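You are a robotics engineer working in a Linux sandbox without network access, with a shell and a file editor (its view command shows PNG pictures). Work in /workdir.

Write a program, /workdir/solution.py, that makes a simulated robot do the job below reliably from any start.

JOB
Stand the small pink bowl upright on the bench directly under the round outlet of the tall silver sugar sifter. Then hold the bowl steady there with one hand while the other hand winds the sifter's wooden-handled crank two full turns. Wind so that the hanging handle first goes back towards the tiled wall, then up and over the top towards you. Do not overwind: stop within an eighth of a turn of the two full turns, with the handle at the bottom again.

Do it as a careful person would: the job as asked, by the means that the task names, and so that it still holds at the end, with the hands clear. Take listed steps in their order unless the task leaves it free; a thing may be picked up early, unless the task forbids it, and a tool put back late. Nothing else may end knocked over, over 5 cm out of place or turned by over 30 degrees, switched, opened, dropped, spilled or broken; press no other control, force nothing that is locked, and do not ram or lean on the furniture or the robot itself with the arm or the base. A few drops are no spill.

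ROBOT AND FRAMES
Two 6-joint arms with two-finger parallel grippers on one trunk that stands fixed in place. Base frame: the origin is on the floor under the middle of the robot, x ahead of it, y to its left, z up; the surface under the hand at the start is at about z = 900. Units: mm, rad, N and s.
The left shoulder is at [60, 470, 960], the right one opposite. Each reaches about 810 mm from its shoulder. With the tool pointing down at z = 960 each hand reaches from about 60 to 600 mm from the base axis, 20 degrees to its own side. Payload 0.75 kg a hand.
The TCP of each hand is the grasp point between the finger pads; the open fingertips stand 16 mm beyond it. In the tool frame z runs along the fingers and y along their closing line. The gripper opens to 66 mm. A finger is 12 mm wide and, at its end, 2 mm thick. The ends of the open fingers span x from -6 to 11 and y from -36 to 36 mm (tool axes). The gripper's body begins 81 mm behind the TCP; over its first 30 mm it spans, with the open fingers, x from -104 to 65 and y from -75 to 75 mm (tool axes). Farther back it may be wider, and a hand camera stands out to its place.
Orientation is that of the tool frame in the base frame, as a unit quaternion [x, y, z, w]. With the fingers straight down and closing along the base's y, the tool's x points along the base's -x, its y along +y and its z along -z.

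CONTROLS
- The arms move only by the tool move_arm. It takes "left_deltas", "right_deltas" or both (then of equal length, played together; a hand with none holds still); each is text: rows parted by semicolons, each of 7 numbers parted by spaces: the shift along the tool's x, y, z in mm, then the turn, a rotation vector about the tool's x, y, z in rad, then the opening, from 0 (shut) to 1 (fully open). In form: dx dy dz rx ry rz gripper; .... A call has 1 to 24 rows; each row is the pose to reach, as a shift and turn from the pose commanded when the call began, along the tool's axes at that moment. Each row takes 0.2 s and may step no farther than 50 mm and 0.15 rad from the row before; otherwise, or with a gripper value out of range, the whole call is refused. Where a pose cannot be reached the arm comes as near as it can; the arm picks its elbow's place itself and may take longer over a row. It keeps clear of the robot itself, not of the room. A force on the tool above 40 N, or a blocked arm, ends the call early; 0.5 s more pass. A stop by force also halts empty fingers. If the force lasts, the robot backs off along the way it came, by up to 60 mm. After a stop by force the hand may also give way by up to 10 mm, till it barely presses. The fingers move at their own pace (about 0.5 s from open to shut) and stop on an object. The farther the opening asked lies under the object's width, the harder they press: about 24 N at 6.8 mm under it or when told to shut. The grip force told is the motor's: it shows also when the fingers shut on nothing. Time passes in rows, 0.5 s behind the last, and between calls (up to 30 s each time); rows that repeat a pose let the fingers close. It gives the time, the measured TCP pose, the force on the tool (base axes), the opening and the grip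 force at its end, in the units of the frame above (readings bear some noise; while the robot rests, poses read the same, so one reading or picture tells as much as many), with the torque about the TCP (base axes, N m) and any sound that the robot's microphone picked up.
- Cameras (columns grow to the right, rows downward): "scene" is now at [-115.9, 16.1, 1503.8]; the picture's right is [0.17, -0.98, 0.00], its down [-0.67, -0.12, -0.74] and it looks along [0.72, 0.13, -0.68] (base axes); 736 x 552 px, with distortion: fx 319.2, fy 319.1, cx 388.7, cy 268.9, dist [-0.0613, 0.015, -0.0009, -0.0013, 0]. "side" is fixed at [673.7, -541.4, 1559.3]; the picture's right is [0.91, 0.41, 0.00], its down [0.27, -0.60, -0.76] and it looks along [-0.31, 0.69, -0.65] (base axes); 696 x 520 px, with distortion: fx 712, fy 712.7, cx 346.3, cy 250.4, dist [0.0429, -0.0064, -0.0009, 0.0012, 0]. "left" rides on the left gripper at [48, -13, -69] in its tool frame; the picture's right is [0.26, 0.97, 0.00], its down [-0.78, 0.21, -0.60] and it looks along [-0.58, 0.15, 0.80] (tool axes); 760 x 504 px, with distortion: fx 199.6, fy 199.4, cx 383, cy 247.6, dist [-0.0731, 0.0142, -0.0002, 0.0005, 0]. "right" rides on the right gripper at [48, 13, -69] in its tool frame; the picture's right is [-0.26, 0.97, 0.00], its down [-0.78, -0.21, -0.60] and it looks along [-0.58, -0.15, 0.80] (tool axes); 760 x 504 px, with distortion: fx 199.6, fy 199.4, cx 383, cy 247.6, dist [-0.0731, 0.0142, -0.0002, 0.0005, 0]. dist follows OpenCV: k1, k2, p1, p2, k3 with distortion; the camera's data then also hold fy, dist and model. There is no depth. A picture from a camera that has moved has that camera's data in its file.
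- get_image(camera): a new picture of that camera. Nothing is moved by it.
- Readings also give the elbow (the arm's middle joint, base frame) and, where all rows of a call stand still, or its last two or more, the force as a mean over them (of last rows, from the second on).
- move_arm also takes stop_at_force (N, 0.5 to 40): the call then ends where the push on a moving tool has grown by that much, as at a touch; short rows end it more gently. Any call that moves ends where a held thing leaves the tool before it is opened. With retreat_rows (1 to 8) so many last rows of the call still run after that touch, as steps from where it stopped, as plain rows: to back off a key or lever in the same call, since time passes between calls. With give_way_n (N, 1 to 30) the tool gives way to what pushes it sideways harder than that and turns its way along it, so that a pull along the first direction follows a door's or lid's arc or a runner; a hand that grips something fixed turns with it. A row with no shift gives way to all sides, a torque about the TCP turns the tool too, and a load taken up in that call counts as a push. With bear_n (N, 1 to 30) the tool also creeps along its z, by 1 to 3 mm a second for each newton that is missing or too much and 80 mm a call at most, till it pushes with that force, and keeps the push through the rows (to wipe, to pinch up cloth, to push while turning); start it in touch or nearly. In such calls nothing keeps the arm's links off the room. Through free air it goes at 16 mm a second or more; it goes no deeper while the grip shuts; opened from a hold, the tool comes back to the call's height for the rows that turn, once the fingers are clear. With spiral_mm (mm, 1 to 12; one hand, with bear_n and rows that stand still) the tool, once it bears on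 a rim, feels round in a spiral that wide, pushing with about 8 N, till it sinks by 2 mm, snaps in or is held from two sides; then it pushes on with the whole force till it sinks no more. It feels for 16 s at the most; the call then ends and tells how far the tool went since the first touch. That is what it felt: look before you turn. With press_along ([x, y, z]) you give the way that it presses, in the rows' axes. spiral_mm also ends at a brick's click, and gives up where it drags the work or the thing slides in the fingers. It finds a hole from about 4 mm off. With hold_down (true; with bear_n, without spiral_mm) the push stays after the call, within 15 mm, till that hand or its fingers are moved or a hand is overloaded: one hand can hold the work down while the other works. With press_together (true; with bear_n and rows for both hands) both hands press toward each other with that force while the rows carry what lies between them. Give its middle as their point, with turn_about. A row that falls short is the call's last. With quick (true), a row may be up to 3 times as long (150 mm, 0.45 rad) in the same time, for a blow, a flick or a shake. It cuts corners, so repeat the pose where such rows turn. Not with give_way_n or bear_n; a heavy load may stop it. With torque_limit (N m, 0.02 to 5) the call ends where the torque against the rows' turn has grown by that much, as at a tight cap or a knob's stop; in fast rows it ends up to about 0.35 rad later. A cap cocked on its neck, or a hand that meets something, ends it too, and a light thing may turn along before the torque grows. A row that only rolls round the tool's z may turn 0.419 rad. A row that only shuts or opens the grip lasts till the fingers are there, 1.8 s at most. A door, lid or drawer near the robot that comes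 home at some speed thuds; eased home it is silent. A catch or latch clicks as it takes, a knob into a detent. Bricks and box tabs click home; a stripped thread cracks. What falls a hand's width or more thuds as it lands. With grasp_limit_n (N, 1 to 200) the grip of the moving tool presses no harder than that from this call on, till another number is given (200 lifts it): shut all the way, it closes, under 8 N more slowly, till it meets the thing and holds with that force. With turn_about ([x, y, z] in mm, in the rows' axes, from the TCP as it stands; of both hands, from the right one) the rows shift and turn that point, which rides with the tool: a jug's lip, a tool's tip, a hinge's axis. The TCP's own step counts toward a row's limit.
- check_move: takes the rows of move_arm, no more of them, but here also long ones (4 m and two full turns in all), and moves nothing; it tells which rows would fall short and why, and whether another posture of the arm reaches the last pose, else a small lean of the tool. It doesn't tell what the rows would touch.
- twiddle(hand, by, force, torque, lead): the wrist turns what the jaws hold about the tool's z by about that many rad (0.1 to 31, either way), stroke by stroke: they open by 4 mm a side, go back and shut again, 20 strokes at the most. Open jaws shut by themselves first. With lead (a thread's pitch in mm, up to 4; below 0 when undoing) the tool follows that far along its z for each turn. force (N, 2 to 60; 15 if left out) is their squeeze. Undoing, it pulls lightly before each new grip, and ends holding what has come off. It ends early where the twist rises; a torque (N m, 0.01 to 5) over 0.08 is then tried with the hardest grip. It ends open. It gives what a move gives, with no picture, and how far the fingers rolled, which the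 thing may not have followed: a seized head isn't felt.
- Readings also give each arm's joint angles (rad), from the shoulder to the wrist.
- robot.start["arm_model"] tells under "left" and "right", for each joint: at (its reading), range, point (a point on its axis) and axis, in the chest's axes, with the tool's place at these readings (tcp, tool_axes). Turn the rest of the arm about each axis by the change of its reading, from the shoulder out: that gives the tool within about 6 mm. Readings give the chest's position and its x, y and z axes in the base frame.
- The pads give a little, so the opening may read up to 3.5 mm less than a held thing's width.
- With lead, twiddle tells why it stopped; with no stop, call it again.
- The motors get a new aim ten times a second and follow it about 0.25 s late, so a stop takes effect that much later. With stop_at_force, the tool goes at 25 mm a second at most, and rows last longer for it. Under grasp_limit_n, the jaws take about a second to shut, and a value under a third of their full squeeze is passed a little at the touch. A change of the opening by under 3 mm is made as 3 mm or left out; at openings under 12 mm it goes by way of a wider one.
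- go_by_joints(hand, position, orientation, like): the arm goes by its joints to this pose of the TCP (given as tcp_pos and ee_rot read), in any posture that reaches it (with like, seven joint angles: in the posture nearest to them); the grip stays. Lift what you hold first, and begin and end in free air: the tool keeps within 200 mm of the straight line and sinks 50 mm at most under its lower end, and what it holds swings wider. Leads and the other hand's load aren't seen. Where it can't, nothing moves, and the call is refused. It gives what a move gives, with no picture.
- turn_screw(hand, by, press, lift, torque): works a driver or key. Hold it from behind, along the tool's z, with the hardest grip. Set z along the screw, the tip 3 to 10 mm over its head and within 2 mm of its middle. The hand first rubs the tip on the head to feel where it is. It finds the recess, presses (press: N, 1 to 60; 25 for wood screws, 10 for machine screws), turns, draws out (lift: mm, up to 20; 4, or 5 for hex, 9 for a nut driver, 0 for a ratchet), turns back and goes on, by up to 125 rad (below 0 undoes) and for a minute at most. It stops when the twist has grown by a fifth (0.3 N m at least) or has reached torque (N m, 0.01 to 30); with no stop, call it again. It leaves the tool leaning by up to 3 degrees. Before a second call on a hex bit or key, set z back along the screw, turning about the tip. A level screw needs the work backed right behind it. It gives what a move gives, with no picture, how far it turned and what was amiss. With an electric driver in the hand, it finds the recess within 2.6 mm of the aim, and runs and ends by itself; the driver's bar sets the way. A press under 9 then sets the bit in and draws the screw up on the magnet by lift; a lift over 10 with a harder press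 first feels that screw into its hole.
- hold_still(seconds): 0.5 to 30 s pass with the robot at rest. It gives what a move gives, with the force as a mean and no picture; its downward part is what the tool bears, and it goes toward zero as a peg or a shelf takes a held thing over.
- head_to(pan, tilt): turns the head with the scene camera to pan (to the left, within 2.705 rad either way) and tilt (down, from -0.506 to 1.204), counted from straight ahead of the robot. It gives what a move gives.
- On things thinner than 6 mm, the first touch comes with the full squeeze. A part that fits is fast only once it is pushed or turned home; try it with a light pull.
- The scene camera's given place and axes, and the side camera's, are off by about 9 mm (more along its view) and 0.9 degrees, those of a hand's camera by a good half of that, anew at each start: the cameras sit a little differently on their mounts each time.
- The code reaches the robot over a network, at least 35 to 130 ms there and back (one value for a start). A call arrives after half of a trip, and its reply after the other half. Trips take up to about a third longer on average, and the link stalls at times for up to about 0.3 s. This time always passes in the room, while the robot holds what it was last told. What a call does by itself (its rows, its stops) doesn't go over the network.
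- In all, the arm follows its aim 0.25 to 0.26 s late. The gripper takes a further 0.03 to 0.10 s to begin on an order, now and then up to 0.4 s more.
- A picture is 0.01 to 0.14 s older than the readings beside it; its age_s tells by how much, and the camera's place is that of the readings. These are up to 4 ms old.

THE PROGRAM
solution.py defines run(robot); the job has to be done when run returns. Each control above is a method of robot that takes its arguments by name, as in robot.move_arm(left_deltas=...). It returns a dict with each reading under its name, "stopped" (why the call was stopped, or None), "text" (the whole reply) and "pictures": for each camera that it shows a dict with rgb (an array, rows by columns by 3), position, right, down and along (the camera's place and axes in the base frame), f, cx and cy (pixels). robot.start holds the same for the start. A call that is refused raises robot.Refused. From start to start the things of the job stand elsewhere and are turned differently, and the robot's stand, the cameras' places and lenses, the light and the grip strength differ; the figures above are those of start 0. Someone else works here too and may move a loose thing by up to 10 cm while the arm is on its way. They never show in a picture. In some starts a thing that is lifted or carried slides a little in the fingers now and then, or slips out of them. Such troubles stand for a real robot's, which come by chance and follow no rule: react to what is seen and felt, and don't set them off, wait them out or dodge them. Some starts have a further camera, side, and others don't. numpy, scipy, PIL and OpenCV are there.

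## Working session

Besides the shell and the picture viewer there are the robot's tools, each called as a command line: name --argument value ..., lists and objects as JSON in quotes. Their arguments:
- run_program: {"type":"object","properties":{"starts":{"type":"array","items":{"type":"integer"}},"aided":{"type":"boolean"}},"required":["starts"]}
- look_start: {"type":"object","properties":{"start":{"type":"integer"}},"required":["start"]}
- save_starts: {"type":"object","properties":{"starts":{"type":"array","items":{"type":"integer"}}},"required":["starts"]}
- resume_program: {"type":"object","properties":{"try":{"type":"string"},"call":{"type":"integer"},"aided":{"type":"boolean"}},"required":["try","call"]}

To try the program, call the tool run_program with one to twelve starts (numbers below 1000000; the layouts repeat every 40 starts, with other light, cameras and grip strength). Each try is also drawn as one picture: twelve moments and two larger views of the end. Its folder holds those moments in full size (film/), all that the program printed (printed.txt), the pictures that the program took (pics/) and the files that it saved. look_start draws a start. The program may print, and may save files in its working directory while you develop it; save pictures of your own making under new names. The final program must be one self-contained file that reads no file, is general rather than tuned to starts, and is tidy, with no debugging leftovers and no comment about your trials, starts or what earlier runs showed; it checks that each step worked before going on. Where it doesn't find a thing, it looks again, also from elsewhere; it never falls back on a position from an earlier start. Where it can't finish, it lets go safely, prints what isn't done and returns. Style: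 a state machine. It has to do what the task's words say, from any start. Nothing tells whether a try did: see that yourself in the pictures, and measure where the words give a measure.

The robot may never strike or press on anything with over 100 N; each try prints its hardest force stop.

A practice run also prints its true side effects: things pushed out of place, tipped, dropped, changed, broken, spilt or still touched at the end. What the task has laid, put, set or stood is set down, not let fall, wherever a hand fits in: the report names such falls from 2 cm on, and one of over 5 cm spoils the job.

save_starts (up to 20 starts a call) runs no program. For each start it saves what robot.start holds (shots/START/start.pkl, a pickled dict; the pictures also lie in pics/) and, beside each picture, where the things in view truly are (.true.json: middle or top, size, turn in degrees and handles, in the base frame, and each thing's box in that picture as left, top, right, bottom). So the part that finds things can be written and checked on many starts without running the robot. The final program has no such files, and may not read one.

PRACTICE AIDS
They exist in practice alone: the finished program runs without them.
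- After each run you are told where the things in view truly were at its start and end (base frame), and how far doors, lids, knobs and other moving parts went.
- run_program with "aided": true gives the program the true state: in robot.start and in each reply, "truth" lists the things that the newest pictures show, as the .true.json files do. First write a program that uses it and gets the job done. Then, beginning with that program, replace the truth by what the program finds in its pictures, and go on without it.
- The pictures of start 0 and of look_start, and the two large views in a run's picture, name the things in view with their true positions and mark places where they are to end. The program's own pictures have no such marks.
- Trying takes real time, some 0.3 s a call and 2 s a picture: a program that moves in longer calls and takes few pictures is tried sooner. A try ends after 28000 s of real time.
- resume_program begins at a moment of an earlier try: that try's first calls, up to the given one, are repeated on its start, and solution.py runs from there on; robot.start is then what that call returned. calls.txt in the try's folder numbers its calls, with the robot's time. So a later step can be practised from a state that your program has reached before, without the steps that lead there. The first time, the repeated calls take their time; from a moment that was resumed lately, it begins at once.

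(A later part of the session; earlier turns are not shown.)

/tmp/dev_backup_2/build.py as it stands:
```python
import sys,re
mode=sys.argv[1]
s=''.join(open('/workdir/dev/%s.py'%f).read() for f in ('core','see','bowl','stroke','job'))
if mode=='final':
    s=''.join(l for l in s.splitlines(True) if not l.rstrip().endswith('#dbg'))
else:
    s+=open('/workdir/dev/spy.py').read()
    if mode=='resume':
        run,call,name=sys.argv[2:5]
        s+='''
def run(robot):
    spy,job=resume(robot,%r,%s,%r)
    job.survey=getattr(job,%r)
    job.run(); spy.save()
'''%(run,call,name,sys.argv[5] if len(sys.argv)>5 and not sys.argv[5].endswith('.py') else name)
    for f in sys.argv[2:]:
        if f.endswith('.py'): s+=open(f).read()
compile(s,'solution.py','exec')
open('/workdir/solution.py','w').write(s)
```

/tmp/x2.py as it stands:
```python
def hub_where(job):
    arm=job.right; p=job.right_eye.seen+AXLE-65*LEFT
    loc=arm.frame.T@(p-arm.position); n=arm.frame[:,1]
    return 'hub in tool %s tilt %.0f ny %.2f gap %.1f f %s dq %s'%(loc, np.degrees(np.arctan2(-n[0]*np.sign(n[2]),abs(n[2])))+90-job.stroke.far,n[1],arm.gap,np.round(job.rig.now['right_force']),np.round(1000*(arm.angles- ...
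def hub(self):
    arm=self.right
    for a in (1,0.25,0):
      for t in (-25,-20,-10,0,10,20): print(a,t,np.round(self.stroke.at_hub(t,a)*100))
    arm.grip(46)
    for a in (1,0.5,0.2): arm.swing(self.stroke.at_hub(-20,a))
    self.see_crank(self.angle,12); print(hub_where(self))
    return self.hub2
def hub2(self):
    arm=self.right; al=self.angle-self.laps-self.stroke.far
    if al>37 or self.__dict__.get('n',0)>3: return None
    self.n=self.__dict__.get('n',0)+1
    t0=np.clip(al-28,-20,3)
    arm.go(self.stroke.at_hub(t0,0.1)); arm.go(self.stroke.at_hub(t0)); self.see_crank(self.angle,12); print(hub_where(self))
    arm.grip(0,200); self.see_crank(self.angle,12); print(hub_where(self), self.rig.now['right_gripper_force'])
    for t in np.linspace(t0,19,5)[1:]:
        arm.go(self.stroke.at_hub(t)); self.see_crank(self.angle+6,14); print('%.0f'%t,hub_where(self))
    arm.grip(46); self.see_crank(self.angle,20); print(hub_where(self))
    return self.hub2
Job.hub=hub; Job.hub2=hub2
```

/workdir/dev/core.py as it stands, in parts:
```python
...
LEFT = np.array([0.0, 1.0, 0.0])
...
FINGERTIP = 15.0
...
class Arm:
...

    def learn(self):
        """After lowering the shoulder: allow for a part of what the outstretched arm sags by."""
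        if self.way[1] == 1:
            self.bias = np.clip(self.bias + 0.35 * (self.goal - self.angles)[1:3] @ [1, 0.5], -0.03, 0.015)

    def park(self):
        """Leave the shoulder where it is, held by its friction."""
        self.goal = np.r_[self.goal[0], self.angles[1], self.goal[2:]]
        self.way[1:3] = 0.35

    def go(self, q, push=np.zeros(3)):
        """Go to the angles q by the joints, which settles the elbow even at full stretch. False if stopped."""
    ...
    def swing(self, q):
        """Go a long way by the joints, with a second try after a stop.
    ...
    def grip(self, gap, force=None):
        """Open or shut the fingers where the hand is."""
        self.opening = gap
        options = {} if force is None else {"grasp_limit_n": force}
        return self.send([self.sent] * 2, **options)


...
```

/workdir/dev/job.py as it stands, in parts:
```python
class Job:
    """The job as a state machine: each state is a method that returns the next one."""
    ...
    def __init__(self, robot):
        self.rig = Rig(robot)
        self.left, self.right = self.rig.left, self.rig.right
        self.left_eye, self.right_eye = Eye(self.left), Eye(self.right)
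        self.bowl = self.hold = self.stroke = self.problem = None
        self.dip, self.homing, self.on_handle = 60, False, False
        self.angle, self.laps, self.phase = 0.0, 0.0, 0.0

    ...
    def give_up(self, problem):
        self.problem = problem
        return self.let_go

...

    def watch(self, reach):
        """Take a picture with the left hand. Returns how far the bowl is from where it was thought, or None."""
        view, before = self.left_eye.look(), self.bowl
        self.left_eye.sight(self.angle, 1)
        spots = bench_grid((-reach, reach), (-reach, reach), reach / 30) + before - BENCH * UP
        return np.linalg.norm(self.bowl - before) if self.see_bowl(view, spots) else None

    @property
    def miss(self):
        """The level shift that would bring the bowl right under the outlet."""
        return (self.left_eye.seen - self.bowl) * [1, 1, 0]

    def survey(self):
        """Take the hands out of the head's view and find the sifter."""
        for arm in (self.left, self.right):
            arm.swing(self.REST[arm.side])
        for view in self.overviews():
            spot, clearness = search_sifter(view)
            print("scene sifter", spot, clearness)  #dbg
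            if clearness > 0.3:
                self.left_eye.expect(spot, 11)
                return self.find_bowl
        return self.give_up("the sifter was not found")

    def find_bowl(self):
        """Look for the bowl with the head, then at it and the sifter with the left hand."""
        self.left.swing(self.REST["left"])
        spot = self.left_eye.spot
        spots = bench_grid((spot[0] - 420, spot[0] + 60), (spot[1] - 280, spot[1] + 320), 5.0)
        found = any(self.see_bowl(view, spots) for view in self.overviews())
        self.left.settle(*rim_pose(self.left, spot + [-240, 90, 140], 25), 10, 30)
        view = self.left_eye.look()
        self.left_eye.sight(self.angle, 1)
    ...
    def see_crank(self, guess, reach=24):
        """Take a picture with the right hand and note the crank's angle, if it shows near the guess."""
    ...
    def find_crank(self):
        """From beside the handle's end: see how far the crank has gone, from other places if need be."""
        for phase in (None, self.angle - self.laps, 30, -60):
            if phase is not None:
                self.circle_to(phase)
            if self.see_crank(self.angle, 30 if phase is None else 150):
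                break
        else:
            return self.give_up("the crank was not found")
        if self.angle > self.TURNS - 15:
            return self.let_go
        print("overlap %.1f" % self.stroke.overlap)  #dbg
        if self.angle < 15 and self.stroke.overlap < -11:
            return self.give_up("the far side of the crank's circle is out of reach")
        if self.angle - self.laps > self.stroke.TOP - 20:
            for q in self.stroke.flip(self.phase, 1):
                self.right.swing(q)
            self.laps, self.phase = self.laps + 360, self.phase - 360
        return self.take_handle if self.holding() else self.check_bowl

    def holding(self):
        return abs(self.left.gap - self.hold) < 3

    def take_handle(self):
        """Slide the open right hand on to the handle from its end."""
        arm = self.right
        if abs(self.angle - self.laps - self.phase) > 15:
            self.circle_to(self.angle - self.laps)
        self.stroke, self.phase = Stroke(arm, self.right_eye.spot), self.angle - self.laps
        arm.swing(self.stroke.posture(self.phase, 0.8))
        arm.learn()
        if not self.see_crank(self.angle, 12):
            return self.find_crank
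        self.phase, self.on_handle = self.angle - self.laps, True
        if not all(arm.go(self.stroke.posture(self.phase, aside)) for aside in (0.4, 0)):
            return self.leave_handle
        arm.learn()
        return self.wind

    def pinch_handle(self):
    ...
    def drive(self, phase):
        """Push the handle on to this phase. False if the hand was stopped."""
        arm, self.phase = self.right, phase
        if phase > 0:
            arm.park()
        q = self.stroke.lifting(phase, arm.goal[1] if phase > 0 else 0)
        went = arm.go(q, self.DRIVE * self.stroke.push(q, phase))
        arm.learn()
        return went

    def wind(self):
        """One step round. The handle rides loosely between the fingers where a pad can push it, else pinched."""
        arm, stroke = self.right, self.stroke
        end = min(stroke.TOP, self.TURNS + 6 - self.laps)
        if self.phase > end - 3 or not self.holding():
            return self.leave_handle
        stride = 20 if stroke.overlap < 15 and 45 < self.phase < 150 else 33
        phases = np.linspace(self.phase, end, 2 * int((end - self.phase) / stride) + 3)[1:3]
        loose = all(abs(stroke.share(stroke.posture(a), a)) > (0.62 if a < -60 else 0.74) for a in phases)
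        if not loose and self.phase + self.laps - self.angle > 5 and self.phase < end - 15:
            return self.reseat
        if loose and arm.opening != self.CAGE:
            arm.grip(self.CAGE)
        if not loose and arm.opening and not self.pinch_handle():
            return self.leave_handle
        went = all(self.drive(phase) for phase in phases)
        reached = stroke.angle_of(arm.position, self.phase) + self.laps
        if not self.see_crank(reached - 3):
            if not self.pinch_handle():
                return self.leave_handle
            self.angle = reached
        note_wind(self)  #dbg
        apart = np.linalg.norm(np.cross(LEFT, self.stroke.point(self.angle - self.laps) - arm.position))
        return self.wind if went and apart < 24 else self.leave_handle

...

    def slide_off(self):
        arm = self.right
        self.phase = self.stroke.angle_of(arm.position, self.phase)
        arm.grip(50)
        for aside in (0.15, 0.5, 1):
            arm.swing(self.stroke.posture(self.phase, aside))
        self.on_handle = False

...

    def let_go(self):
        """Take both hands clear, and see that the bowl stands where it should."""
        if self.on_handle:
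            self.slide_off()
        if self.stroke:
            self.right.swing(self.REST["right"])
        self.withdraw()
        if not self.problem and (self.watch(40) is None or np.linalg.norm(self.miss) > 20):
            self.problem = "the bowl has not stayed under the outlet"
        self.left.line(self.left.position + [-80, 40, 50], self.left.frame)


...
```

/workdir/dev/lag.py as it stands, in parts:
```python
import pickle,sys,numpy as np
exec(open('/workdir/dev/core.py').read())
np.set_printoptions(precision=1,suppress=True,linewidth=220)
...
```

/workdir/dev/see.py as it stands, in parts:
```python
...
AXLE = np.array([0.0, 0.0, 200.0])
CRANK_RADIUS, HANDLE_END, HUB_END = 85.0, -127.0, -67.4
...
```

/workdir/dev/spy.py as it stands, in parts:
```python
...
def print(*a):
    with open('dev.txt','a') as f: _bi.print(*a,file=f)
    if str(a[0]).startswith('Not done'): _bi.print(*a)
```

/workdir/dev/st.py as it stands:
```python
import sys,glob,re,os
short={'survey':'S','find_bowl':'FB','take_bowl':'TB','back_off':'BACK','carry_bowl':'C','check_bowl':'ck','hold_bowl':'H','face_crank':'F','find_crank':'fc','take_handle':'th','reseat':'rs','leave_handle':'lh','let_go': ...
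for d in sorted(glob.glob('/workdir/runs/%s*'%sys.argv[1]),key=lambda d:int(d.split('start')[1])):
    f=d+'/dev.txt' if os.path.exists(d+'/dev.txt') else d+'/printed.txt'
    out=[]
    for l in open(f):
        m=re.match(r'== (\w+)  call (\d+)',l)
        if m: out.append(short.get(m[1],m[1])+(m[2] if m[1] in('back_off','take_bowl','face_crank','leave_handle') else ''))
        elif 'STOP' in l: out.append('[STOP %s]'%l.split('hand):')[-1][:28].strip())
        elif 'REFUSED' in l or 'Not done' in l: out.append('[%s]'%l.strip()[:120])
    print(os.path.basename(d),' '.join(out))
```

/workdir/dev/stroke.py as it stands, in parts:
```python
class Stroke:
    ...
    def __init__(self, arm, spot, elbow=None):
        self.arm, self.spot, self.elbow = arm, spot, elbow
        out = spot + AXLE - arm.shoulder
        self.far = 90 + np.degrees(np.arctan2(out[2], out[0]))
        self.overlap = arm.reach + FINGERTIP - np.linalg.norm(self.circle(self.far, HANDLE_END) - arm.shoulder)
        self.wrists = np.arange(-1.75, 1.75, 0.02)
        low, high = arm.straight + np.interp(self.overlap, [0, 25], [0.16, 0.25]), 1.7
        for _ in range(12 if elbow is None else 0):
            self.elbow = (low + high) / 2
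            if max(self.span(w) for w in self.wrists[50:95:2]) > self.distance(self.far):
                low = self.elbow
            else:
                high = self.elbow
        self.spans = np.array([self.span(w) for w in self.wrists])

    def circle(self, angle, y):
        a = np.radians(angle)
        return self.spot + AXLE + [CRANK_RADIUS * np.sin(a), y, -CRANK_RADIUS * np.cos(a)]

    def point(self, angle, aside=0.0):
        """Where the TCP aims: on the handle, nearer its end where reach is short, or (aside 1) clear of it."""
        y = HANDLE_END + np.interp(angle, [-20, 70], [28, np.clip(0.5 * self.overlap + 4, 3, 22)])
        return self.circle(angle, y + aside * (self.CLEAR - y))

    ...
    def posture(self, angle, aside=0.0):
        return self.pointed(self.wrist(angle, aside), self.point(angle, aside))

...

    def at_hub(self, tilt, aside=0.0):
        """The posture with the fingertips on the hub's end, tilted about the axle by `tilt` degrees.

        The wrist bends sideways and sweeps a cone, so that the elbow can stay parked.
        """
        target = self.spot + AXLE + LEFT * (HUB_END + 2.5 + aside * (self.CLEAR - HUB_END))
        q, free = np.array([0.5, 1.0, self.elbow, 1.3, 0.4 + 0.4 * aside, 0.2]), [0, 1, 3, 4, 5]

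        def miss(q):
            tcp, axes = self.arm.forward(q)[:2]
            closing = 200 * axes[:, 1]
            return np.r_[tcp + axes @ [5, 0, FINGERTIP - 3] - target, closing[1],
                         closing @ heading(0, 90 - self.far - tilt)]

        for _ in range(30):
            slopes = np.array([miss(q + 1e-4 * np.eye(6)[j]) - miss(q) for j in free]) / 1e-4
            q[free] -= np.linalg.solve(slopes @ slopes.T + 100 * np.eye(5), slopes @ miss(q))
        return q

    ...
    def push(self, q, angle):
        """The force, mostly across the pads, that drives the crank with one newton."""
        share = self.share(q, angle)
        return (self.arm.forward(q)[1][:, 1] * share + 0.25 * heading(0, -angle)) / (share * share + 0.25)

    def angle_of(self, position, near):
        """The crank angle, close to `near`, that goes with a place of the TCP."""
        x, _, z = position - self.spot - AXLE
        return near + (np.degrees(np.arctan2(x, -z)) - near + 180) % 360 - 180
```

```bash
cd /workdir; tail -n +20 runs/028_start3/dev.txt | cut -c1-200
```

```text
  106 r z [1. 4. 5.] [-0.3  1.6 -0.3] clear 0.33 n 824 spot [-3. -1.  0.] angle None (true 40.4)
hub in tool [ 10.  -19.8  37.5] tilt -19 ny -0.01 gap 47.2 f [-3. -2. -4.] dq [ -0. -25.  -2.   8.   4.  -5.]
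== hub2  call 106 t=128
  109 r z [-1. -0.  6.] [-0.5  0.9  0.4] clear 0.33 n 709 spot [-3. -1.  0.] angle None (true 40.4)
hub in tool [  9.1 -20.9  21.1] tilt -18 ny -0.02 gap 47.4 f [19.  2. -8.] dq [-12. -25.  -0.  21.  -3. -24.]
  111 r z [1. 2. 5.] [-0.4  1.3 -0.3] clear 0.28 n 720 spot [-3. -1.  0.] angle None (true 40.4)
hub in tool [  0.4 -17.7  18.7] tilt -19 ny -0.01 gap 0.0 f [10.  2. -8.] dq [  2. -25.   5.   2.  -7.  -7.] 25.9
  113 r z [-3. -3.  6.] [-0.   0.2  0.4] clear 0.30 n 739 spot [-3. -1.  0.] angle None (true 40.4)
-10 hub in tool [  0.9 -17.1  16.5] tilt -9 ny -0.02 gap 0.0 f [10.  4.  1.] dq [  1. -30.  23.  41.  -3. -41.]
  115 r z [2. 2. 2.] [ 0.  -0.3  0.1] clear 0.33 n 748 spot [-3. -1.  0.] angle None (true 40.4)
-0 hub in tool [  2.8 -17.6  14.5] tilt -0 ny -0.01 gap 0.0 f [-12.  -7.  10.] dq [ -0. -18. -10. -30.   5.  39.]
  117 r z [2. 2. 2.] [ 0.2 -0.  -0.1] clear 0.41 n 760 spot [-3. -1.  0.] angle 41 score 0.24 (true 40.4)
9 hub in tool [  6.9 -16.3  13.6] tilt 10 ny -0.01 gap 0.0 f [-0. -0.  4.] dq [  1. -32.  18.  -0.   4.  -4.]
  119 r z [3. 1. 1.] [ 0.2 -0.2  0. ] clear 0.46 n 673 spot [-3.  0.  1.] angle 40 score 0.30 (true 40.3)
19 hub in tool [  8.3 -17.5  12.3] tilt 20 ny -0.02 gap 0.0 f [-14. -14.   7.] dq [ -1. -20.  -5. -18.   8.  22.]
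   STOP call 120 stopped in row 1 (right hand): the force on the tool passed its limit at 72 N (the readings are from after the stop); the commanded pose is now the me
  121 r z [2. 1. 1.] [0.2 0.1 0.2] clear 0.46 n 566 spot [-3.  1.  1.] angle 21 score 0.35 (true 21.2)
hub in tool [ 10.5 -33.4   8. ] tilt 21 ny -0.06 gap 22.2 f [12. 10. -4.] dq [0. 0. 0. 0. 0. 0.]
== hub2  call 121 t=147
  124 r z [2. 1. 3.] [-0.8  1.4  0.1] clear 0.36 n 678 spot [-3.  1.  1.] angle 21 score 0.25 (true 21.2)
hub in tool [ 13.2 -18.7  14.3] tilt -18 ny -0.02 gap 21.6 f [20. -1. -9.] dq [-15. -21.  -2.  30.  -3. -33.]
  126 r z [1. 1. 2.] [-0.8  1.2 -0.2] clear 0.29 n 670 spot [-2.  1.  3.] angle None (true 21.2)
hub in tool [  3.  -31.4  15.5] tilt -18 ny -0.02 gap 0.0 f [-8. -1. -0.] dq [  1. -26. -33. -40.  10.  40.] 25.9
  128 r z [1. 2. 4.] [-0.6  0.7 -0.4] clear 0.30 n 671 spot [-2.  1.  3.] angle None (true 21.2)
-10 hub in tool [  5.  -13.3   9.9] tilt -10 ny -0.01 gap 0.0 f [-9. -3.  8.] dq [  1. -17.  -7. -26.   5.  30.]
  130 r z [ 1.  1. -1.] [-0.2 -0.3  0.5] clear 0.36 n 658 spot [-2.  1.  3.] angle 21 score 0.24 (true 21.1)
-0 hub in tool [  3.3 -16.9  12.9] tilt -0 ny -0.01 gap 0.0 f [-12.  -6.  10.] dq [  4. -25.   7. -18.   0.  20.]
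  132 r z [ 0.  0. -0.] [ 0.1  0.  -0.1] clear 0.47 n 676 spot [-2.  1.  3.] angle 22 score 0.36 (true 21.1)
9 hub in tool [  6.4 -16.6  11.4] tilt 10 ny -0.01 gap 0.0 f [-8. -5.  9.] dq [  2. -17.  -5. -17.   4.  20.]
  134 r z [1. 1. 0.] [ 0.2 -0.2 -0.3] clear 0.50 n 572 spot [-2.  1.  3.] angle 21 score 0.40 (true 21.1)
19 hub in tool [  8.6 -18.4  10. ] tilt 20 ny -0.02 gap 0.0 f [6. 6. 5.] dq [  2. -26.   9.  -4.   9.   9.]
   STOP call 135 stopped in row 1 (right hand): the force on the tool passed its limit at 68 N (the readings are from after the stop); the commanded pose is now the me
  136 r z [ 2.  0. -1.] [ 0.3 -0.3  0.1] clear 0.49 n 419 spot [-2.  1.  3.] angle 3 score 0.38 (true 2.6)
hub in tool [ 12.5 -43.6   5.3] tilt 21 ny -0.07 gap 43.5 f [ 6.  4. -1.] dq [0. 0. 0. 0. 0. 0.]
== hub2  call 136 t=168
  139 r z [1. 1. 3.] [-0.7  1.1  0.1] clear 0.36 n 682 spot [-2.  1.  3.] angle 2 score 0.30 (true 2.5)
hub in tool [ 12.2 -25.9  15.6] tilt -18 ny -0.02 gap 28.5 f [16. -1. -6.] dq [-12. -31.  -3.  13.  -1. -16.]
  141 r z [0. 0. 2.] [-0.7  1.  -0.1] clear 0.30 n 635 spot [-2.  1.  4.] angle None (true 2.5)
hub in tool [  3.8 -26.2  14.3] tilt -18 ny -0.02 gap 0.0 f [-2. -1. -3.] dq [ -0. -32.  -3.  -1.  -2.  -4.] 22.3
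  143 r z [-0. -1.  4.] [-0.5  0.2  0.3] clear 0.34 n 644 spot [-2.  1.  4.] angle 1 score 0.25 (true 2.5)
-10 hub in tool [  2.6 -11.3  11. ] tilt -10 ny -0.00 gap 0.0 f [-13.  -3.  10.] dq [  3. -17.  -7. -43.   5.  48.]
  145 r z [ 1.  1. -3.] [-0.1 -0.1  0.3] clear 0.43 n 647 spot [-2.  1.  4.] angle 2 score 0.37 (true 2.5)
-0 hub in tool [  4.8 -17.2  12.7] tilt 0 ny -0.01 gap 0.0 f [-1.  2.  6.] dq [  3. -20.   2. -18.   0.  18.]
  147 r z [ 1.  0. -1.] [-0.  -0.   0.3] clear 0.50 n 589 spot [-1.  1.  4.] angle 2 score 0.49 (true 2.5)
9 hub in tool [  6.9 -16.8  11.3] tilt 10 ny -0.01 gap 0.0 f [-10. -11.   9.] dq [  0. -24.   9.  -5.   8.   9.]
  149 r z [ 1.  1. -0.] [ 0.2 -0.3  0.2] clear 0.54 n 479 spot [-1.  1.  4.] angle 2 score 0.45 (true 2.5)
19 hub in tool [  8.5 -18.2  10.4] tilt 20 ny -0.02 gap 0.0 f [-15. -16.   7.] dq [  0. -20.  -3. -18.   8.  28.]
   STOP call 150 stopped in row 1 (right hand): the force on the tool passed its limit at 70 N (the readings are from after the stop); the commanded pose is now the me
  151 r z [ 0.  0. -1.] [ 0.4 -0.4 -0.3] clear 0.50 n 387 spot [-1.  1.  4.] angle -8 score 0.31 (true -10.8)
hub in tool [ 13.3 -39.3   5.5] tilt 21 ny -0.06 gap 28.5 f [-1. -3.  1.] dq [0. 0. 0. 0. 0. 0.]
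== hub2  call 151 t=188
  154 r z [1. 0. 4.] [-0.6  1.   0.3] clear 0.35 n 690 spot [-1.  1.  4.] angle -11 score 0.29 (true -10.8)
hub in tool [ 11.9 -26.4  16. ] tilt -18 ny -0.02 gap 28.5 f [18. -1. -6.] dq [-13. -31.  -7.   9.   4. -13.]
  156 r z [1. 0. 2.] [-0.5  1.   0.3] clear 0.35 n 662 spot [-1.  1.  5.] angle -11 score 0.31 (true -10.8)
hub in tool [  2.8 -27.7  15. ] tilt -18 ny -0.03 gap 0.0 f [14.  2. -4.] dq [ -1. -31.  -7.  18.  -7. -16.] 22.9
  158 r z [1. 1. 3.] [-0.4  0.7 -0.3] clear 0.32 n 715 spot [-1.  1.  5.] angle None (true -10.8)
-10 hub in tool [  4.1 -13.9  10.6] tilt -9 ny -0.01 gap 0.0 f [-1.  0.  4.] dq [  2. -19.  -0.  -5.   3.   2.]
  160 r z [ 1. -0. -2.] [-0.2 -0.4  0.4] clear 0.44 n 626 spot [-1.  1.  5.] angle -12 score 0.44 (true -10.8)
-0 hub in tool [  3.6 -17.3  12.7] tilt 0 ny -0.01 gap 0.0 f [2. 3. 3.] dq [  2. -22.  11.  14.   0. -18.]
  162 r z [ 0.  0. -1.] [ 0.1 -0.2  0. ] clear 0.49 n 542 spot [-1.  0.  5.] angle -11 score 0.44 (true -10.8)
9 hub in tool [  6.7 -17.6  11.3] tilt 10 ny -0.01 gap 0.0 f [-13. -11.   8.] dq [  1. -24.   7.   0.   4.   8.]
  164 r z [ 0.  0. -1.] [ 0.3 -0.2 -0. ] clear 0.54 n 458 spot [-1.  0.  5.] angle -3 score 0.44 (true -2.8)
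19 hub in tool [ 14.3 -19.9   9.7] tilt 21 ny -0.01 gap 0.0 f [-5. -6.  8.] dq [ -3. -27.   2.   4.   7.  -8.]
  166 r z [ 0. -0. -1.] [ 0.4 -0.3 -0. ] clear 0.53 n 462 spot [-1.  0.  5.] angle -3 score 0.42 (true -2.8)
hub in tool [ 18.2 -20.8  10. ] tilt 21 ny -0.01 gap 45.6 f [10.  7. -1.] dq [ -7. -32.  11.  16.   8. -20.]
== hub2  call 166 t=209
```

```bash
cd /workdir; python - <<'E'
p='dev/core.py'; s=open(p).read()
old=s[s.index("    def learn(self):"):s.index("    def park(self):")]
new='''    @property
    def too_high(self):
        """By how much the shoulder has to go down to bring the outstretched hand to its goal."""
        return (self.goal - self.angles)[1:3] @ [1, 0.5]

    def learn(self, part=0.35):
        """Allow for a part of what the outstretched arm sags by."""
        self.bias = np.clip(self.bias + part * self.too_high, -0.03, 0.02)

    def level(self):
        """In free air: correct the shoulder until the outstretched hand is at the height of its goal."""
        for _ in range(3):
            if abs(self.too_high) > 0.005:
                self.way[1] = np.sign(self.too_high)
                self.learn(0.8)
                self.go(self.goal)

'''
s=s.replace(old,new); open(p,'w').write(s)
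p='dev/job.py'; s=open(p).read()
s=s.replace('''        arm.swing(self.stroke.posture(self.phase, 0.8))
        arm.learn()
''','''        arm.swing(self.stroke.posture(self.phase, 0.8))
        arm.level()
''')
s=s.replace('''            return self.leave_handle
        arm.learn()
        return self.wind
''','''            return self.leave_handle
        return self.wind
''')
s=s.replace('''        went = arm.go(q, self.DRIVE * self.stroke.push(q, phase))
        arm.learn()
''','''        went = arm.go(q, self.DRIVE * self.stroke.push(q, phase))
        if arm.way[1] == 1:
            arm.learn()
''')
open(p,'w').write(s)
s=open('/tmp/x2.py').read()
s=s[:s.index('def hub(self)')]+'''def hub(self):
    arm=self.right
    arm.grip(46)
    arm.swing(self.stroke.at_hub(-18,1)); self.see_crank(self.angle,12); print(hub_where(self))
    return self.hub2
def hub2(self):
    arm=self.right; al=self.angle-self.laps-self.stroke.far
    if al>37 or self.__dict__.get('n',0)>3: return None
    self.n=self.__dict__.get('n',0)+1
    t0=np.clip(al-28,-18,3)
    arm.swing(self.stroke.at_hub(t0-6,0.25)); arm.go(self.stroke.at_hub(t0,0.18)); print('   ',hub_where(self)); arm.level(); print('   ',hub_where(self),arm.bias*1000)
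    arm.go(self.stroke.at_hub(t0)); self.see_crank(self.angle,12); print(hub_where(self))
    arm.grip(0,200); print(hub_where(self), self.rig.now['right_gripper_force'])
    if not 16<arm.gap<28: return None
    for t in np.linspace(t0,18,5)[1:]:
        arm.go(self.stroke.at_hub(t)); self.see_crank(self.angle+6,14); print('%.0f'%t,hub_where(self))
    arm.grip(46); arm.go(self.stroke.at_hub(18,0.25)); self.see_crank(self.angle,20); print(hub_where(self))
    return self.hub2
Job.hub=hub; Job.hub2=hub2
'''
open('/tmp/x2.py','w').write(s)
E
python dev/build.py resume 025_start3 100 find_crank hub /tmp/x2.py
```

```text
(no output)
```

resume_program --try "025_start3" --call 100 --aided true

```text
start 3: the program ran to its end; ended at 233 s after 75 calls; force stops 0; side effects: pink bowl is still touched; picture: runs/029_start3/film.png
truly, at the start (base frame, mm): small bowl middle [605.0, 58.0, 928.0], turned 4.0 degrees; sugar sifter stand top [690.0, 70.0, 900.0], turned -180.0 degrees; sugar sifter crank middle [690.0, -15.0, 1033.0], turned to 0.0 degrees (shut 0.0, open 360.0); egg wash bowl middle [490.0, -150.0, 920.0], turned 180.0 degrees; plum pastry middle [469.0, 260.0, 915.0]; chilled pie in its tin middle [612.0, -150.0, 915.0], turned 180.0 degrees
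truly, at the end (base frame, mm): small bowl middle [688.0, 73.0, 928.0], turned 6.0 degrees; sugar sifter crank middle [739.0, -15.0, 1145.0], turned to 132.4 degrees (shut 0.0, open 360.0); chilled pie in its tin middle [612.0, -150.0, 915.0], turned 180.0 degrees; glazing brush middle [785.0, -160.0, 906.0], turned -90.0 degrees; plum pastry middle [469.0, 260.0, 915.0]; poppy seed mill crank middle [690.0, 395.0, 1033.0], turned to 0.0 degrees (shut 0.0, open 360.0); egg wash bowl middle [490.0, -150.0, 920.0], turned 180.0 degrees; dough ball middle [810.0, -330.0, 919.0]; small steel bowl middle [690.0, 480.0, 930.0], turned 180.0 degrees
truly, parts that move: sugar sifter crank turns from 0 (shut) to 360 (open) degrees: 0 at the start, 0 to 132.4 on the way, 132.4 at the end; poppy seed mill crank turns from 0 (shut) to 360 (open) degrees: 0 at the start, 0 to 0 on the way, 0 at the end
```

```bash
cd /workdir; cat runs/029_start3/dev.txt | cut -c1-200 | sed 's/r z .*clear/clear/'
```

```text
== hub  call 100 t=120
  105 clear 0.43 n 852 spot [-3. -1.  0.] angle 40 score 0.40 (true 40.4)
hub in tool [ 45.3  14.8 118.4] tilt -19 ny 0.02 gap 47.2 f [21.  6. -1.] dq [  1.  -2.  38.  -3.  -7. -16.]
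== hub2  call 105 t=126
    hub in tool [ 14.8 -12.5  33.6] tilt -17 ny -0.00 gap 47.2 f [ 2. -1.  4.] dq [ -3.  -8. -23. -24.   9.  23.]
    hub in tool [16.6 -0.6 31. ] tilt -18 ny -0.00 gap 47.2 f [-8. -3.  4.] dq [-1. -1.  2.  6. -2. -5.] 1.1662027771846706
  110 clear 0.36 n 715 spot [-3. -1. -0.] angle 39 score 0.33 (true 40.4)
hub in tool [7.4 1.6 9.8] tilt -18 ny -0.00 gap 47.2 f [ 1. -1. -6.] dq [ -2.  -5.   2.  13.  -1. -12.]
hub in tool [ 7.5  2.  10. ] tilt -17 ny 0.01 gap 21.4 f [14. -1. -9.] dq [ 0. -8.  4. -6.  3. -5.] 32.6
  113 clear 0.30 n 667 spot [-3. -1.  0.] angle None (true 48.6)
-9 hub in tool [ 7.9  2.7 11.1] tilt -9 ny 0.01 gap 21.1 f [-8. -6.  6.] dq [-4. -5.  5. -2. 10. -5.]
  115 clear 0.31 n 717 spot [-3. -1.  0.] angle None (true 56.7)
0 hub in tool [ 7.5  3.5 11.3] tilt -1 ny 0.00 gap 21.0 f [-16. -12.   9.] dq [ -3.  -6.   7. -23.  10.  27.]
  117 clear 0.37 n 757 spot [-3. -1.  0.] angle 50 score 0.23 (true 65.9)
9 hub in tool [ 4.7 -2.1 16.3] tilt 9 ny -0.00 gap 21.0 f [-18. -17.   7.] dq [ -4.  -1.  -0. -17.  10.  21.]
  119 clear 0.40 n 765 spot [-2. -0.  1.] angle 55 score 0.15 (true 74.9)
18 hub in tool [ 4.9 -1.8 16.8] tilt 18 ny -0.01 gap 21.0 f [-3. -5.  0.] dq [-5. -4.  9. -3. 18.  9.]
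  122 clear 0.36 n 828 spot [-2.  0.  1.] angle 34 score 0.16 (true 75.0)
hub in tool [21.3 -5.6 36.1] tilt 19 ny -0.00 gap 46.1 f [18. 12. -9.] dq [  2.  -9.   7.  18.  -1. -27.]
== hub2  call 122 t=154
    hub in tool [16.8  4.7 29.6] tilt -19 ny 0.01 gap 46.1 f [-14.  -7.   5.] dq [ -1.   2.  -2. -27.   7.  28.]
    hub in tool [16.8  4.7 29.6] tilt -19 ny 0.01 gap 46.1 f [-14.  -7.   5.] dq [ -1.   2.  -2. -27.   7.  28.] 1.1662027771846706
  128 clear 0.29 n 707 spot [-2.  0.  1.] angle None (true 75.0)
hub in tool [ 3.4 -4.5 13.5] tilt -17 ny -0.01 gap 46.1 f [ 16.   4. -10.] dq [  0.  -1.  -7.   9.  -1. -11.]
hub in tool [ 3.7 -1.1 13.2] tilt -18 ny 0.00 gap 21.1 f [ 4.  1. -1.] dq [  0.  -1.  -0.   4.   1. -11.] 33.0
  131 clear 0.32 n 728 spot [-2.  0.  1.] angle None (true 76.3)
-9 hub in tool [ 3.1 -1.2 12.9] tilt -10 ny -0.00 gap 21.0 f [-4. -0.  6.] dq [ 2. -8. 11. -2. -0. 10.]
  133 clear 0.34 n 708 spot [-2.  0.  1.] angle 68 score 0.31 (true 83.7)
0 hub in tool [ 3.2 -2.2 12.9] tilt -1 ny -0.01 gap 20.8 f [-10.  -4.  10.] dq [  1.  -4.   2. -16.   5.  25.]
  135 clear 0.36 n 773 spot [-2.  1.  1.] angle 85 score 0.27 (true 91.9)
9 hub in tool [ 3.3 -1.9 12.9] tilt 8 ny -0.01 gap 21.0 f [-1. -3.  5.] dq [  0. -12.  23.  20.   6.  -9.]
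  137 clear 0.42 n 807 spot [-1.  1.  1.] angle 93 score 0.29 (true 98.4)
18 hub in tool [ 2.9 -1.7 13. ] tilt 18 ny -0.01 gap 21.1 f [-15. -14.   6.] dq [  0.  -7.   9. -11.   6.  23.]
  140 clear 0.54 n 876 spot [-1.  1.  1.] angle 99 score 0.44 (true 98.5)
hub in tool [21.2 -2.  34.4] tilt 18 ny -0.00 gap 46.2 f [-0.  1. -7.] dq [ 2.  2. -5.  3. -4. -5.]
== hub2  call 140 t=185
    hub in tool [17.4  1.5 28.1] tilt -18 ny 0.00 gap 46.2 f [-6. -4.  5.] dq [ 0. -5. 12. -7. -5.  7.]
    hub in tool [17.4  1.5 28.1] tilt -18 ny 0.00 gap 46.2 f [-6. -4.  5.] dq [ 0. -5. 12. -7. -5.  7.] 1.1662027771846706
  146 clear 0.44 n 709 spot [-1.  1.  1.] angle 97 score 0.42 (true 98.5)
hub in tool [ 6.3 -1.8  7.5] tilt -17 ny -0.00 gap 46.2 f [10.  1. -9.] dq [ -1.   2. -10.  15.   1. -12.]
hub in tool [7.  1.8 7.3] tilt -18 ny 0.01 gap 21.0 f [-5. -1.  0.] dq [-1. -1. -2. -4.  1.  2.] 33.3
  149 clear 0.36 n 704 spot [-1.  1.  1.] angle 105 score 0.36 (true 104.0)
-9 hub in tool [ 4.5 -2.  12. ] tilt -10 ny -0.00 gap 21.1 f [-0.  1.  3.] dq [ 0. -1.  4. -8.  1. 16.]
  151 clear 0.37 n 721 spot [-1.  1.  1.] angle 113 score 0.35 (true 112.4)
0 hub in tool [ 4.8 -2.3 12.7] tilt -0 ny -0.01 gap 21.1 f [4. 4. 3.] dq [ -0. -10.  21.  30.  -0. -21.]
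  153 clear 0.39 n 777 spot [-1.  1.  1.] angle 121 score 0.36 (true 120.7)
9 hub in tool [ 4.7 -2.3 13.1] tilt 8 ny -0.01 gap 21.1 f [-4. -4.  6.] dq [  1. -12.  16.  -6.   1.  27.]
  155 clear 0.44 n 795 spot [-1.  1.  1.] angle 129 score 0.31 (true 128.6)
18 hub in tool [ 5.2 -2.1 13.1] tilt 18 ny -0.01 gap 21.1 f [-2. -2.  5.] dq [-2. -5.  9. -3.  7. 11.]
  158 clear 0.51 n 881 spot [-1.  1.  1.] angle 129 score 0.40 (true 128.6)
hub in tool [21.1 -2.3 35.2] tilt 18 ny -0.00 gap 46.1 f [12.  9. -9.] dq [ 1.  1. -9.  4. -5. -6.]
== hub2  call 158 t=210
    hub in tool [14.5  4.1 29.5] tilt -2 ny 0.00 gap 46.1 f [-14.  -8.   6.] dq [ 1. -1.  9. -8.  4.  9.]
    hub in tool [14.5  4.1 29.5] tilt -2 ny 0.00 gap 46.1 f [-14.  -8.   6.] dq [ 1. -1.  9. -8.  4.  9.] 1.1662027771846706
  163 clear 0.35 n 732 spot [-1.  1.  1.] angle 129 score 0.32 (true 128.6)
hub in tool [ 3.4  5.9 13.1] tilt -2 ny 0.00 gap 46.1 f [-5. -5.  6.] dq [ 1.  4.  9.  5.  4. -3.]
hub in tool [ 4.4 -1.9 13.1] tilt -2 ny -0.00 gap 21.6 f [ 3. -1.  0.] dq [ 1.  4. -9.  5.  2. -5.] 33.5
  166 clear 0.33 n 741 spot [-1.  1.  1.] angle 132 score 0.24 (true 128.3)
3 hub in tool [ 4.3 -2.5 12.6] tilt 3 ny -0.01 gap 21.3 f [4. 4. 2.] dq [ -0. -12.  21.  35.   3. -36.]
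  168 clear 0.33 n 785 spot [-1.  1.  1.] angle 128 score 0.24 (true 128.3)
8 hub in tool [ 4.8 -2.2 12.4] tilt 8 ny -0.00 gap 21.1 f [-6. -5.  8.] dq [  0. -14.  21.  13.   6. -10.]
  170 clear 0.41 n 800 spot [-1.  1.  1.] angle 130 score 0.35 (true 129.1)
13 hub in tool [ 5.1 -1.8 12.7] tilt 12 ny -0.01 gap 21.0 f [-5. -4.  7.] dq [-2. -8.  7. -8.  3. 24.]
  172 clear 0.40 n 800 spot [-1.  1.  1.] angle 133 score 0.26 (true 132.4)
18 hub in tool [ 5.1 -1.9 12.4] tilt 17 ny -0.01 gap 21.0 f [3. 2. 5.] dq [ -1. -10.  14.  -6.   3.  18.]
  175 clear 0.51 n 878 spot [-1.  1.  1.] angle 132 score 0.40 (true 132.4)
hub in tool [22.4 -4.8 34.4] tilt 19 ny -0.01 gap 45.9 f [18. 12. -8.] dq [  1.  -4.  -0.  17.   3. -16.]
== hub2  call 175 t=233
```

```bash
cd /workdir; python - <<'E'
p='dev/stroke.py'; s=open(p).read()
s=s.replace('''        self.overlap = arm.reach + FINGERTIP - np.linalg.norm(self.circle(self.far, HANDLE_END) - arm.shoulder)
''','''        self.overlap = self.spare(self.circle(self.far, HANDLE_END))
        self.beyond = 0 if self.overlap > -8.5 else sum(
            self.spare(self.circle(self.far + angle, HANDLE_END)) < -4.5 for angle in range(37))
''')
s=s.replace('''    def circle(self, angle, y):''','''    def spare(self, point):
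        """By how much the fingertips can reach past a point."""
        return self.arm.reach + FINGERTIP - np.linalg.norm(point - self.arm.shoulder)

    def circle(self, angle, y):''')
s=s.replace('''    def at_hub(self, tilt, aside=0.0):''','''    def at_hub(self, tilt, aside=0.0, depth=3.0):''').replace("FINGERTIP - 3] - target","FINGERTIP - depth] - target")
open(p,'w').write(s)
p='dev/job.py'; s=open(p).read()
s=s.replace('''self.dip, self.homing, self.on_handle = 60, False, False
        self.angle, self.laps, self.phase = 0.0, 0.0, 0.0''','''self.dip, self.homing, self.gripping = 60, False, None
        self.angle, self.laps, self.phase, self.stalls = 0.0, 0.0, 0.0, 0''')
s=s.replace('''        if self.angle < 15 and self.stroke.overlap < -11:
            return self.give_up("the far side of the crank's circle is out of reach")
''','''        if self.stroke.beyond and self.stroke.spare(self.stroke.spot + AXLE + HUB_END * LEFT) < 8:
            return self.give_up("the far side of the crank's circle is out of reach, and so is its hub")
''')
s=s.replace('''        return self.take_handle if self.holding() else self.check_bowl
''','''        if not self.holding():
            return self.check_bowl
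        return self.turn_hub if self.too_far() else self.take_handle

    def too_far(self):
        """Whether the handle is at or in the part of its circle that the fingertips don't reach."""
        ahead, beyond = self.angle - self.laps - self.stroke.far, self.stroke.beyond
        return beyond > 0 and -beyond - 32 < ahead < beyond - 3 * self.stalls
''')
s=s.replace("self.phase, self.on_handle = self.angle - self.laps, True","self.phase, self.gripping, self.stalls = self.angle - self.laps, \"handle\", 0")
s=s.replace('''        end = min(stroke.TOP, self.TURNS + 6 - self.laps)
''','''        end = min(stroke.TOP, self.TURNS + 6 - self.laps)
        if stroke.beyond and self.phase < stroke.far:
            end = min(end, stroke.far - stroke.beyond - 8)
''')
old=s[s.index("    def slide_off(self):"):s.index("    def let_go(self):")]
new='''    def turn_hub(self):
        """One stroke with the crank pinched by its hub, while the handle passes out of reach."""
        arm, stroke, before = self.right, self.stroke, self.angle
        ahead = self.angle - self.laps - stroke.far
        tilt, depth = np.clip(ahead - 30, -18, 0), np.interp(ahead, [-10, 10], [3, 1])
        if not self.gripping:
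            arm.swing(stroke.at_hub(tilt, 1))
        self.gripping = "hub"
        went = arm.swing(stroke.at_hub(tilt - 6, 0.25)) and arm.go(stroke.at_hub(tilt, 0.18))
        arm.level()
        went = went and arm.go(stroke.at_hub(tilt, 0, depth)) and arm.grip(0, 200) and 16 < arm.gap < 28
        print("   hub gap %.1f force %.0f" % (arm.gap, self.rig.now["right_gripper_force"]))  #dbg
        if went:
            went = all(arm.go(stroke.at_hub(step, 0, depth)) for step in np.linspace(tilt, 20, 5)[1:])
            self.angle += 0.7 * (20 - tilt)
        arm.grip(46)
        if not (went and arm.go(stroke.at_hub(20, 0.25)) and self.see_crank(self.angle)):
            return self.leave_crank
        self.stalls += ahead > 15 and self.angle - before < 5
        return self.turn_hub if self.too_far() and self.holding() else self.leave_crank

    def slide_off(self):
        arm = self.right
        arm.grip(50)
        if self.gripping == "hub":
            self.phase = self.angle - self.laps
            path = [self.stroke.at_hub(15, aside) for aside in (0.3, 1)]
        else:
            self.phase = self.stroke.angle_of(arm.position, self.phase)
            path = [self.stroke.posture(self.phase, aside) for aside in (0.15, 0.5)]
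        for q in path + [self.stroke.posture(self.phase, 1)]:
            arm.swing(q)
        self.gripping = None

    def leave_crank(self):
        """Open the right hand and slide it off along the crank's axis."""
        self.slide_off()
        return self.find_crank

'''
s=s.replace(old,new).replace("leave_handle","leave_crank").replace("if self.on_handle:","if self.gripping:")
open(p,'w').write(s)
E
sed -i "s/'leave_handle':'lh'/'leave_handle':'lh','leave_crank':'lh','turn_hub':'HUB'/; s/'face_crank','leave_handle')/'face_crank','leave_crank')/" dev/st.py; sed -i "s/'leave_handle'/'leave_crank'/" dev/werr.py; grep -n on_handle dev/*.py; python dev/build.py dev
```

```text
(no output)
```

run_program --starts '[3,20,23,33,12]' --aided true

```text
start 3: the program ran to its end; ended at 560 s after 463 calls; force stops 1, the hardest at 40 N; side effects: none; picture: runs/030_start3/film.png
truly, at the start (base frame, mm): small bowl middle [605.0, 58.0, 928.0], turned 4.0 degrees; sugar sifter stand top [690.0, 70.0, 900.0], turned -180.0 degrees; sugar sifter crank middle [690.0, -15.0, 1033.0], turned to 0.0 degrees (shut 0.0, open 360.0); egg wash bowl middle [490.0, -150.0, 920.0], turned 180.0 degrees; plum pastry middle [469.0, 260.0, 915.0]; chilled pie in its tin middle [612.0, -150.0, 915.0], turned 180.0 degrees
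truly, at the end (base frame, mm): small bowl middle [688.0, 76.0, 928.0], turned 6.0 degrees; sugar sifter stand top [690.0, 70.0, 900.0], turned -180.0 degrees; sugar sifter crank middle [688.0, -15.0, 1033.0], turned to 718.3 degrees (shut 0.0, open 360.0); plum pastry middle [469.0, 260.0, 915.0]; egg wash bowl middle [490.0, -150.0, 920.0], turned 180.0 degrees; poppy seed mill crank middle [690.0, 395.0, 1033.0], turned to 0.0 degrees (shut 0.0, open 360.0); chilled pie in its tin middle [612.0, -150.0, 915.0], turned 180.0 degrees; rolling pin middle [630.0, -450.0, 928.0], turned -90.0 degrees; small steel bowl middle [690.0, 480.0, 930.0], turned 180.0 degrees; nozzle drawer middle [481.0, -350.0, 697.0], slid to 0.0 (shut 0.0, open 370.0); dough ball middle [810.0, -330.0, 919.0]; glazing brush middle [785.0, -160.0, 906.0], turned -90.0 degrees
truly, parts that move: sugar sifter crank turns from 0 (shut) to 360 (open) degrees: 0 at the start, -2.3 to 718.3 on the way, 718.3 at the end; poppy seed mill crank turns from 0 (shut) to 360 (open) degrees: 0 at the start, 0 to 0 on the way, 0 at the end; nozzle drawer slides from 0 (shut) to 370 (open) mm: 0 at the start, 0 to 0 on the way, 0 at the end

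start 20: the program ran to its end; ended at 372 s after 298 calls; force stops 5, the hardest at 40 N; side effects: none; picture: runs/030_start20/film.png
truly, at the start (base frame, mm): small bowl middle [602.0, 29.0, 928.0], turned -127.0 degrees; sugar sifter stand top [690.0, 70.0, 900.0], turned 180.0 degrees; sugar sifter crank middle [690.0, -15.0, 1033.0], turned to 0.0 degrees (shut 0.0, open 360.0); egg wash bowl middle [490.0, -150.0, 920.0], turned 180.0 degrees; plum pastry middle [469.0, 260.0, 915.0]; chilled pie in its tin middle [612.0, -150.0, 915.0], turned 180.0 degrees
truly, at the end (base frame, mm): small bowl middle [700.0, 73.0, 928.0], turned -100.0 degrees; sugar sifter stand top [690.0, 70.0, 900.0], turned 180.0 degrees; sugar sifter crank middle [756.0, -15.0, 1108.0], turned to 96.6 degrees (shut 0.0, open 360.0); plum pastry middle [469.0, 260.0, 915.0]; poppy seed mill crank middle [690.0, 395.0, 1033.0], turned to 0.0 degrees (shut 0.0, open 360.0); glazing brush middle [785.0, -160.0, 906.0], turned -90.0 degrees; chilled pie in its tin middle [612.0, -150.0, 915.0], turned 180.0 degrees; dough ball middle [810.0, -330.0, 919.0]; small steel bowl middle [690.0, 480.0, 930.0], turned 180.0 degrees; egg wash bowl middle [490.0, -150.0, 920.0], turned 180.0 degrees; spice jar middle [938.0, -180.0, 1565.0], turned -95.0 degrees; dough ball middle [810.0, -450.0, 920.0]; rolling pin middle [630.0, -450.0, 928.0], turned -90.0 degrees; spice jar middle [953.0, -40.0, 1565.0], turned -99.0 degrees; baking tray middle [840.0, -450.0, 908.0], turned -90.0 degrees
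truly, parts that move: sugar sifter crank turns from 0 (shut) to 360 (open) degrees: 0 at the start, -2 to 96.6 on the way, 96.6 at the end; poppy seed mill crank turns from 0 (shut) to 360 (open) degrees: 0 at the start, 0 to 0 on the way, 0 at the end; nozzle drawer slides from 0 (shut) to 370 (open) mm: 0 at the start, 0 to 0 on the way, 0 at the end
Not done: no success in the step turn_hub. The crank has gone 105 of 720 degrees.

start 23: the program ran to its end; ended at 661 s after 562 calls; force stops 0; side effects: none; picture: runs/030_start23/film.png
truly, at the start (base frame, mm): small bowl middle [552.0, 70.0, 928.0], turned 147.0 degrees; sugar sifter stand top [690.0, 70.0, 900.0], turned 180.0 degrees; sugar sifter crank middle [690.0, -15.0, 1033.0], turned to 0.0 degrees (shut 0.0, open 360.0); plum pastry middle [469.0, 260.0, 915.0]; egg wash bowl middle [490.0, -150.0, 920.0], turned 180.0 degrees; chilled pie in its tin middle [612.0, -150.0, 915.0], turned 180.0 degrees
truly, at the end (base frame, mm): small bowl middle [695.0, 68.0, 928.0], turned 156.0 degrees; sugar sifter stand top [690.0, 70.0, 900.0], turned 180.0 degrees; sugar sifter crank middle [691.0, -15.0, 1033.0], turned to 720.6 degrees (shut 0.0, open 360.0); plum pastry middle [469.0, 260.0, 915.0]; egg wash bowl middle [490.0, -150.0, 920.0], turned 180.0 degrees; poppy seed mill crank middle [690.0, 395.0, 1033.0], turned to 0.0 degrees (shut 0.0, open 360.0); chilled pie in its tin middle [612.0, -150.0, 915.0], turned 180.0 degrees; rolling pin middle [630.0, -450.0, 928.0], turned -90.0 degrees; small steel bowl middle [690.0, 480.0, 930.0], turned 180.0 degrees; glazing brush middle [785.0, -160.0, 906.0], turned -90.0 degrees; dough ball middle [810.0,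 -330.0, 919.0]; nozzle drawer middle [481.0, -350.0, 697.0], slid to 0.0 (shut 0.0, open 370.0)
truly, parts that move: sugar sifter crank turns from 0 (shut) to 360 (open) degrees: 0 at the start, -2.3 to 720.6 on the way, 720.6 at the end; poppy seed mill crank turns from 0 (shut) to 360 (open) degrees: 0 at the start, 0 to 0 on the way, 0 at the end; nozzle drawer slides from 0 (shut) to 370 (open) mm: 0 at the start, 0 to 0 on the way, 0 at the end

start 33: the program ran to its end; ended at 886 s after 782 calls; force stops 0; side effects: none; picture: runs/030_start33/film.png
truly, at the start (base frame, mm): small bowl middle [580.0, 74.0, 928.0], turned -139.0 degrees; sugar sifter stand top [690.0, 70.0, 900.0], turned 180.0 degrees; sugar sifter crank middle [690.0, -15.0, 1033.0], turned to 0.0 degrees (shut 0.0, open 360.0); poppy seed tin lid middle [490.0, 620.0, 1010.0], turned -90.0 degrees; poppy seed tin middle [490.0, 620.0, 950.0], turned -90.0 degrees; egg wash bowl middle [490.0, -150.0, 920.0], turned 180.0 degrees; bread roll middle [460.0, 900.0, 917.0]; chilled pie in its tin middle [612.0, -150.0, 915.0], turned 180.0 degrees; jam filler lever middle [658.0, 747.0, 1108.0], turned to -0.0 degrees (shut 0.0, open 45.0); plum pastry middle [469.0, 260.0, 915.0]
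truly, at the end (base frame, mm): small bowl middle [687.0, 81.0, 928.0], turned -125.0 degrees; sugar sifter stand top [690.0, 70.0, 900.0], turned 180.0 degrees; sugar sifter crank middle [691.0, -15.0, 1033.0], turned to 721.0 degrees (shut 0.0, open 360.0); plum pastry middle [469.0, 260.0, 915.0]; egg wash bowl middle [490.0, -150.0, 920.0], turned 180.0 degrees; poppy seed mill crank middle [690.0, 395.0, 1033.0], turned to 0.0 degrees (shut 0.0, open 360.0); chilled pie in its tin middle [612.0, -150.0, 915.0], turned 180.0 degrees; rolling pin middle [630.0, -450.0, 928.0], turned -90.0 degrees; small steel bowl middle [690.0, 480.0, 930.0], turned 180.0 degrees; nozzle drawer middle [481.0, -350.0, 697.0], slid to 0.0 (shut 0.0, open 370.0); dough ball middle [810.0, -330.0, 919.0]; glazing brush middle [785.0, -160.0, 906.0], turned -90.0 degrees
truly, parts that move: sugar sifter crank turns from 0 (shut) to 360 (open) degrees: 0 at the start, 0 to 721 on the way, 721 at the end; jam filler lever turns from 0 (shut) to 45 (open) degrees: -0 at the start, -0 to -0 on the way, -0 at the end; poppy seed mill crank turns from 0 (shut) to 360 (open) degrees: 0 at the start, 0 to 0 on the way, 0 at the end; nozzle drawer slides from 0 (shut) to 370 (open) mm: 0 at the start, 0 to 0 on the way, 0 at the end

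start 12: the program ran to its end; ended at 117 s after 108 calls; force stops 1, the hardest at 42 N; side effects: none; picture: runs/030_start12/film.png
truly, at the start (base frame, mm): small bowl middle [500.0, 113.0, 928.0], turned 13.0 degrees; sugar sifter stand top [690.0, 120.0, 900.0], turned 180.0 degrees; sugar sifter crank middle [690.0, 35.0, 1033.0], turned to 0.0 degrees (shut 0.0, open 360.0); egg wash bowl middle [490.0, -100.0, 920.0], turned 180.0 degrees; plum pastry middle [469.0, 310.0, 915.0]; chilled pie in its tin middle [612.0, -100.0, 915.0], turned 180.0 degrees
truly, at the end (base frame, mm): small bowl middle [688.0, 119.0, 928.0], turned 31.0 degrees; sugar sifter stand top [690.0, 120.0, 900.0], turned 180.0 degrees; sugar sifter crank middle [690.0, 35.0, 1033.0], turned to 0.0 degrees (shut 0.0, open 360.0); plum pastry middle [469.0, 310.0, 915.0]; poppy seed mill crank middle [690.0, 445.0, 1033.0], turned to 0.0 degrees (shut 0.0, open 360.0); egg wash bowl middle [490.0, -100.0, 920.0], turned 180.0 degrees; rolling pin middle [630.0, -400.0, 928.0], turned -90.0 degrees; chilled pie in its tin middle [612.0, -100.0, 915.0], turned 180.0 degrees; small steel bowl middle [690.0, 530.0, 930.0], turned 180.0 degrees; nozzle drawer middle [481.0, -300.0, 697.0], slid to 0.0 (shut 0.0, open 370.0); dough ball middle [810.0, -280.0, 919.0]; glazing brush middle [785.0, -110.0, 906.0], turned -90.0 degrees; dough ball middle [810.0, -400.0, 920.0]
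truly, parts that move: sugar sifter crank turns from 0 (shut) to 360 (open) degrees: 0 at the start, 0 to 0 on the way, 0 at the end; poppy seed mill crank turns from 0 (shut) to 360 (open) degrees: 0 at the start, 0 to 0 on the way, 0 at the end; nozzle drawer slides from 0 (shut) to 370 (open) mm: 0 at the start, 0 to 0 on the way, 0 at the end
Not done: the far side of the crank's circle is out of reach, and so is its hub. The crank has gone 1 of 720 degrees.
```

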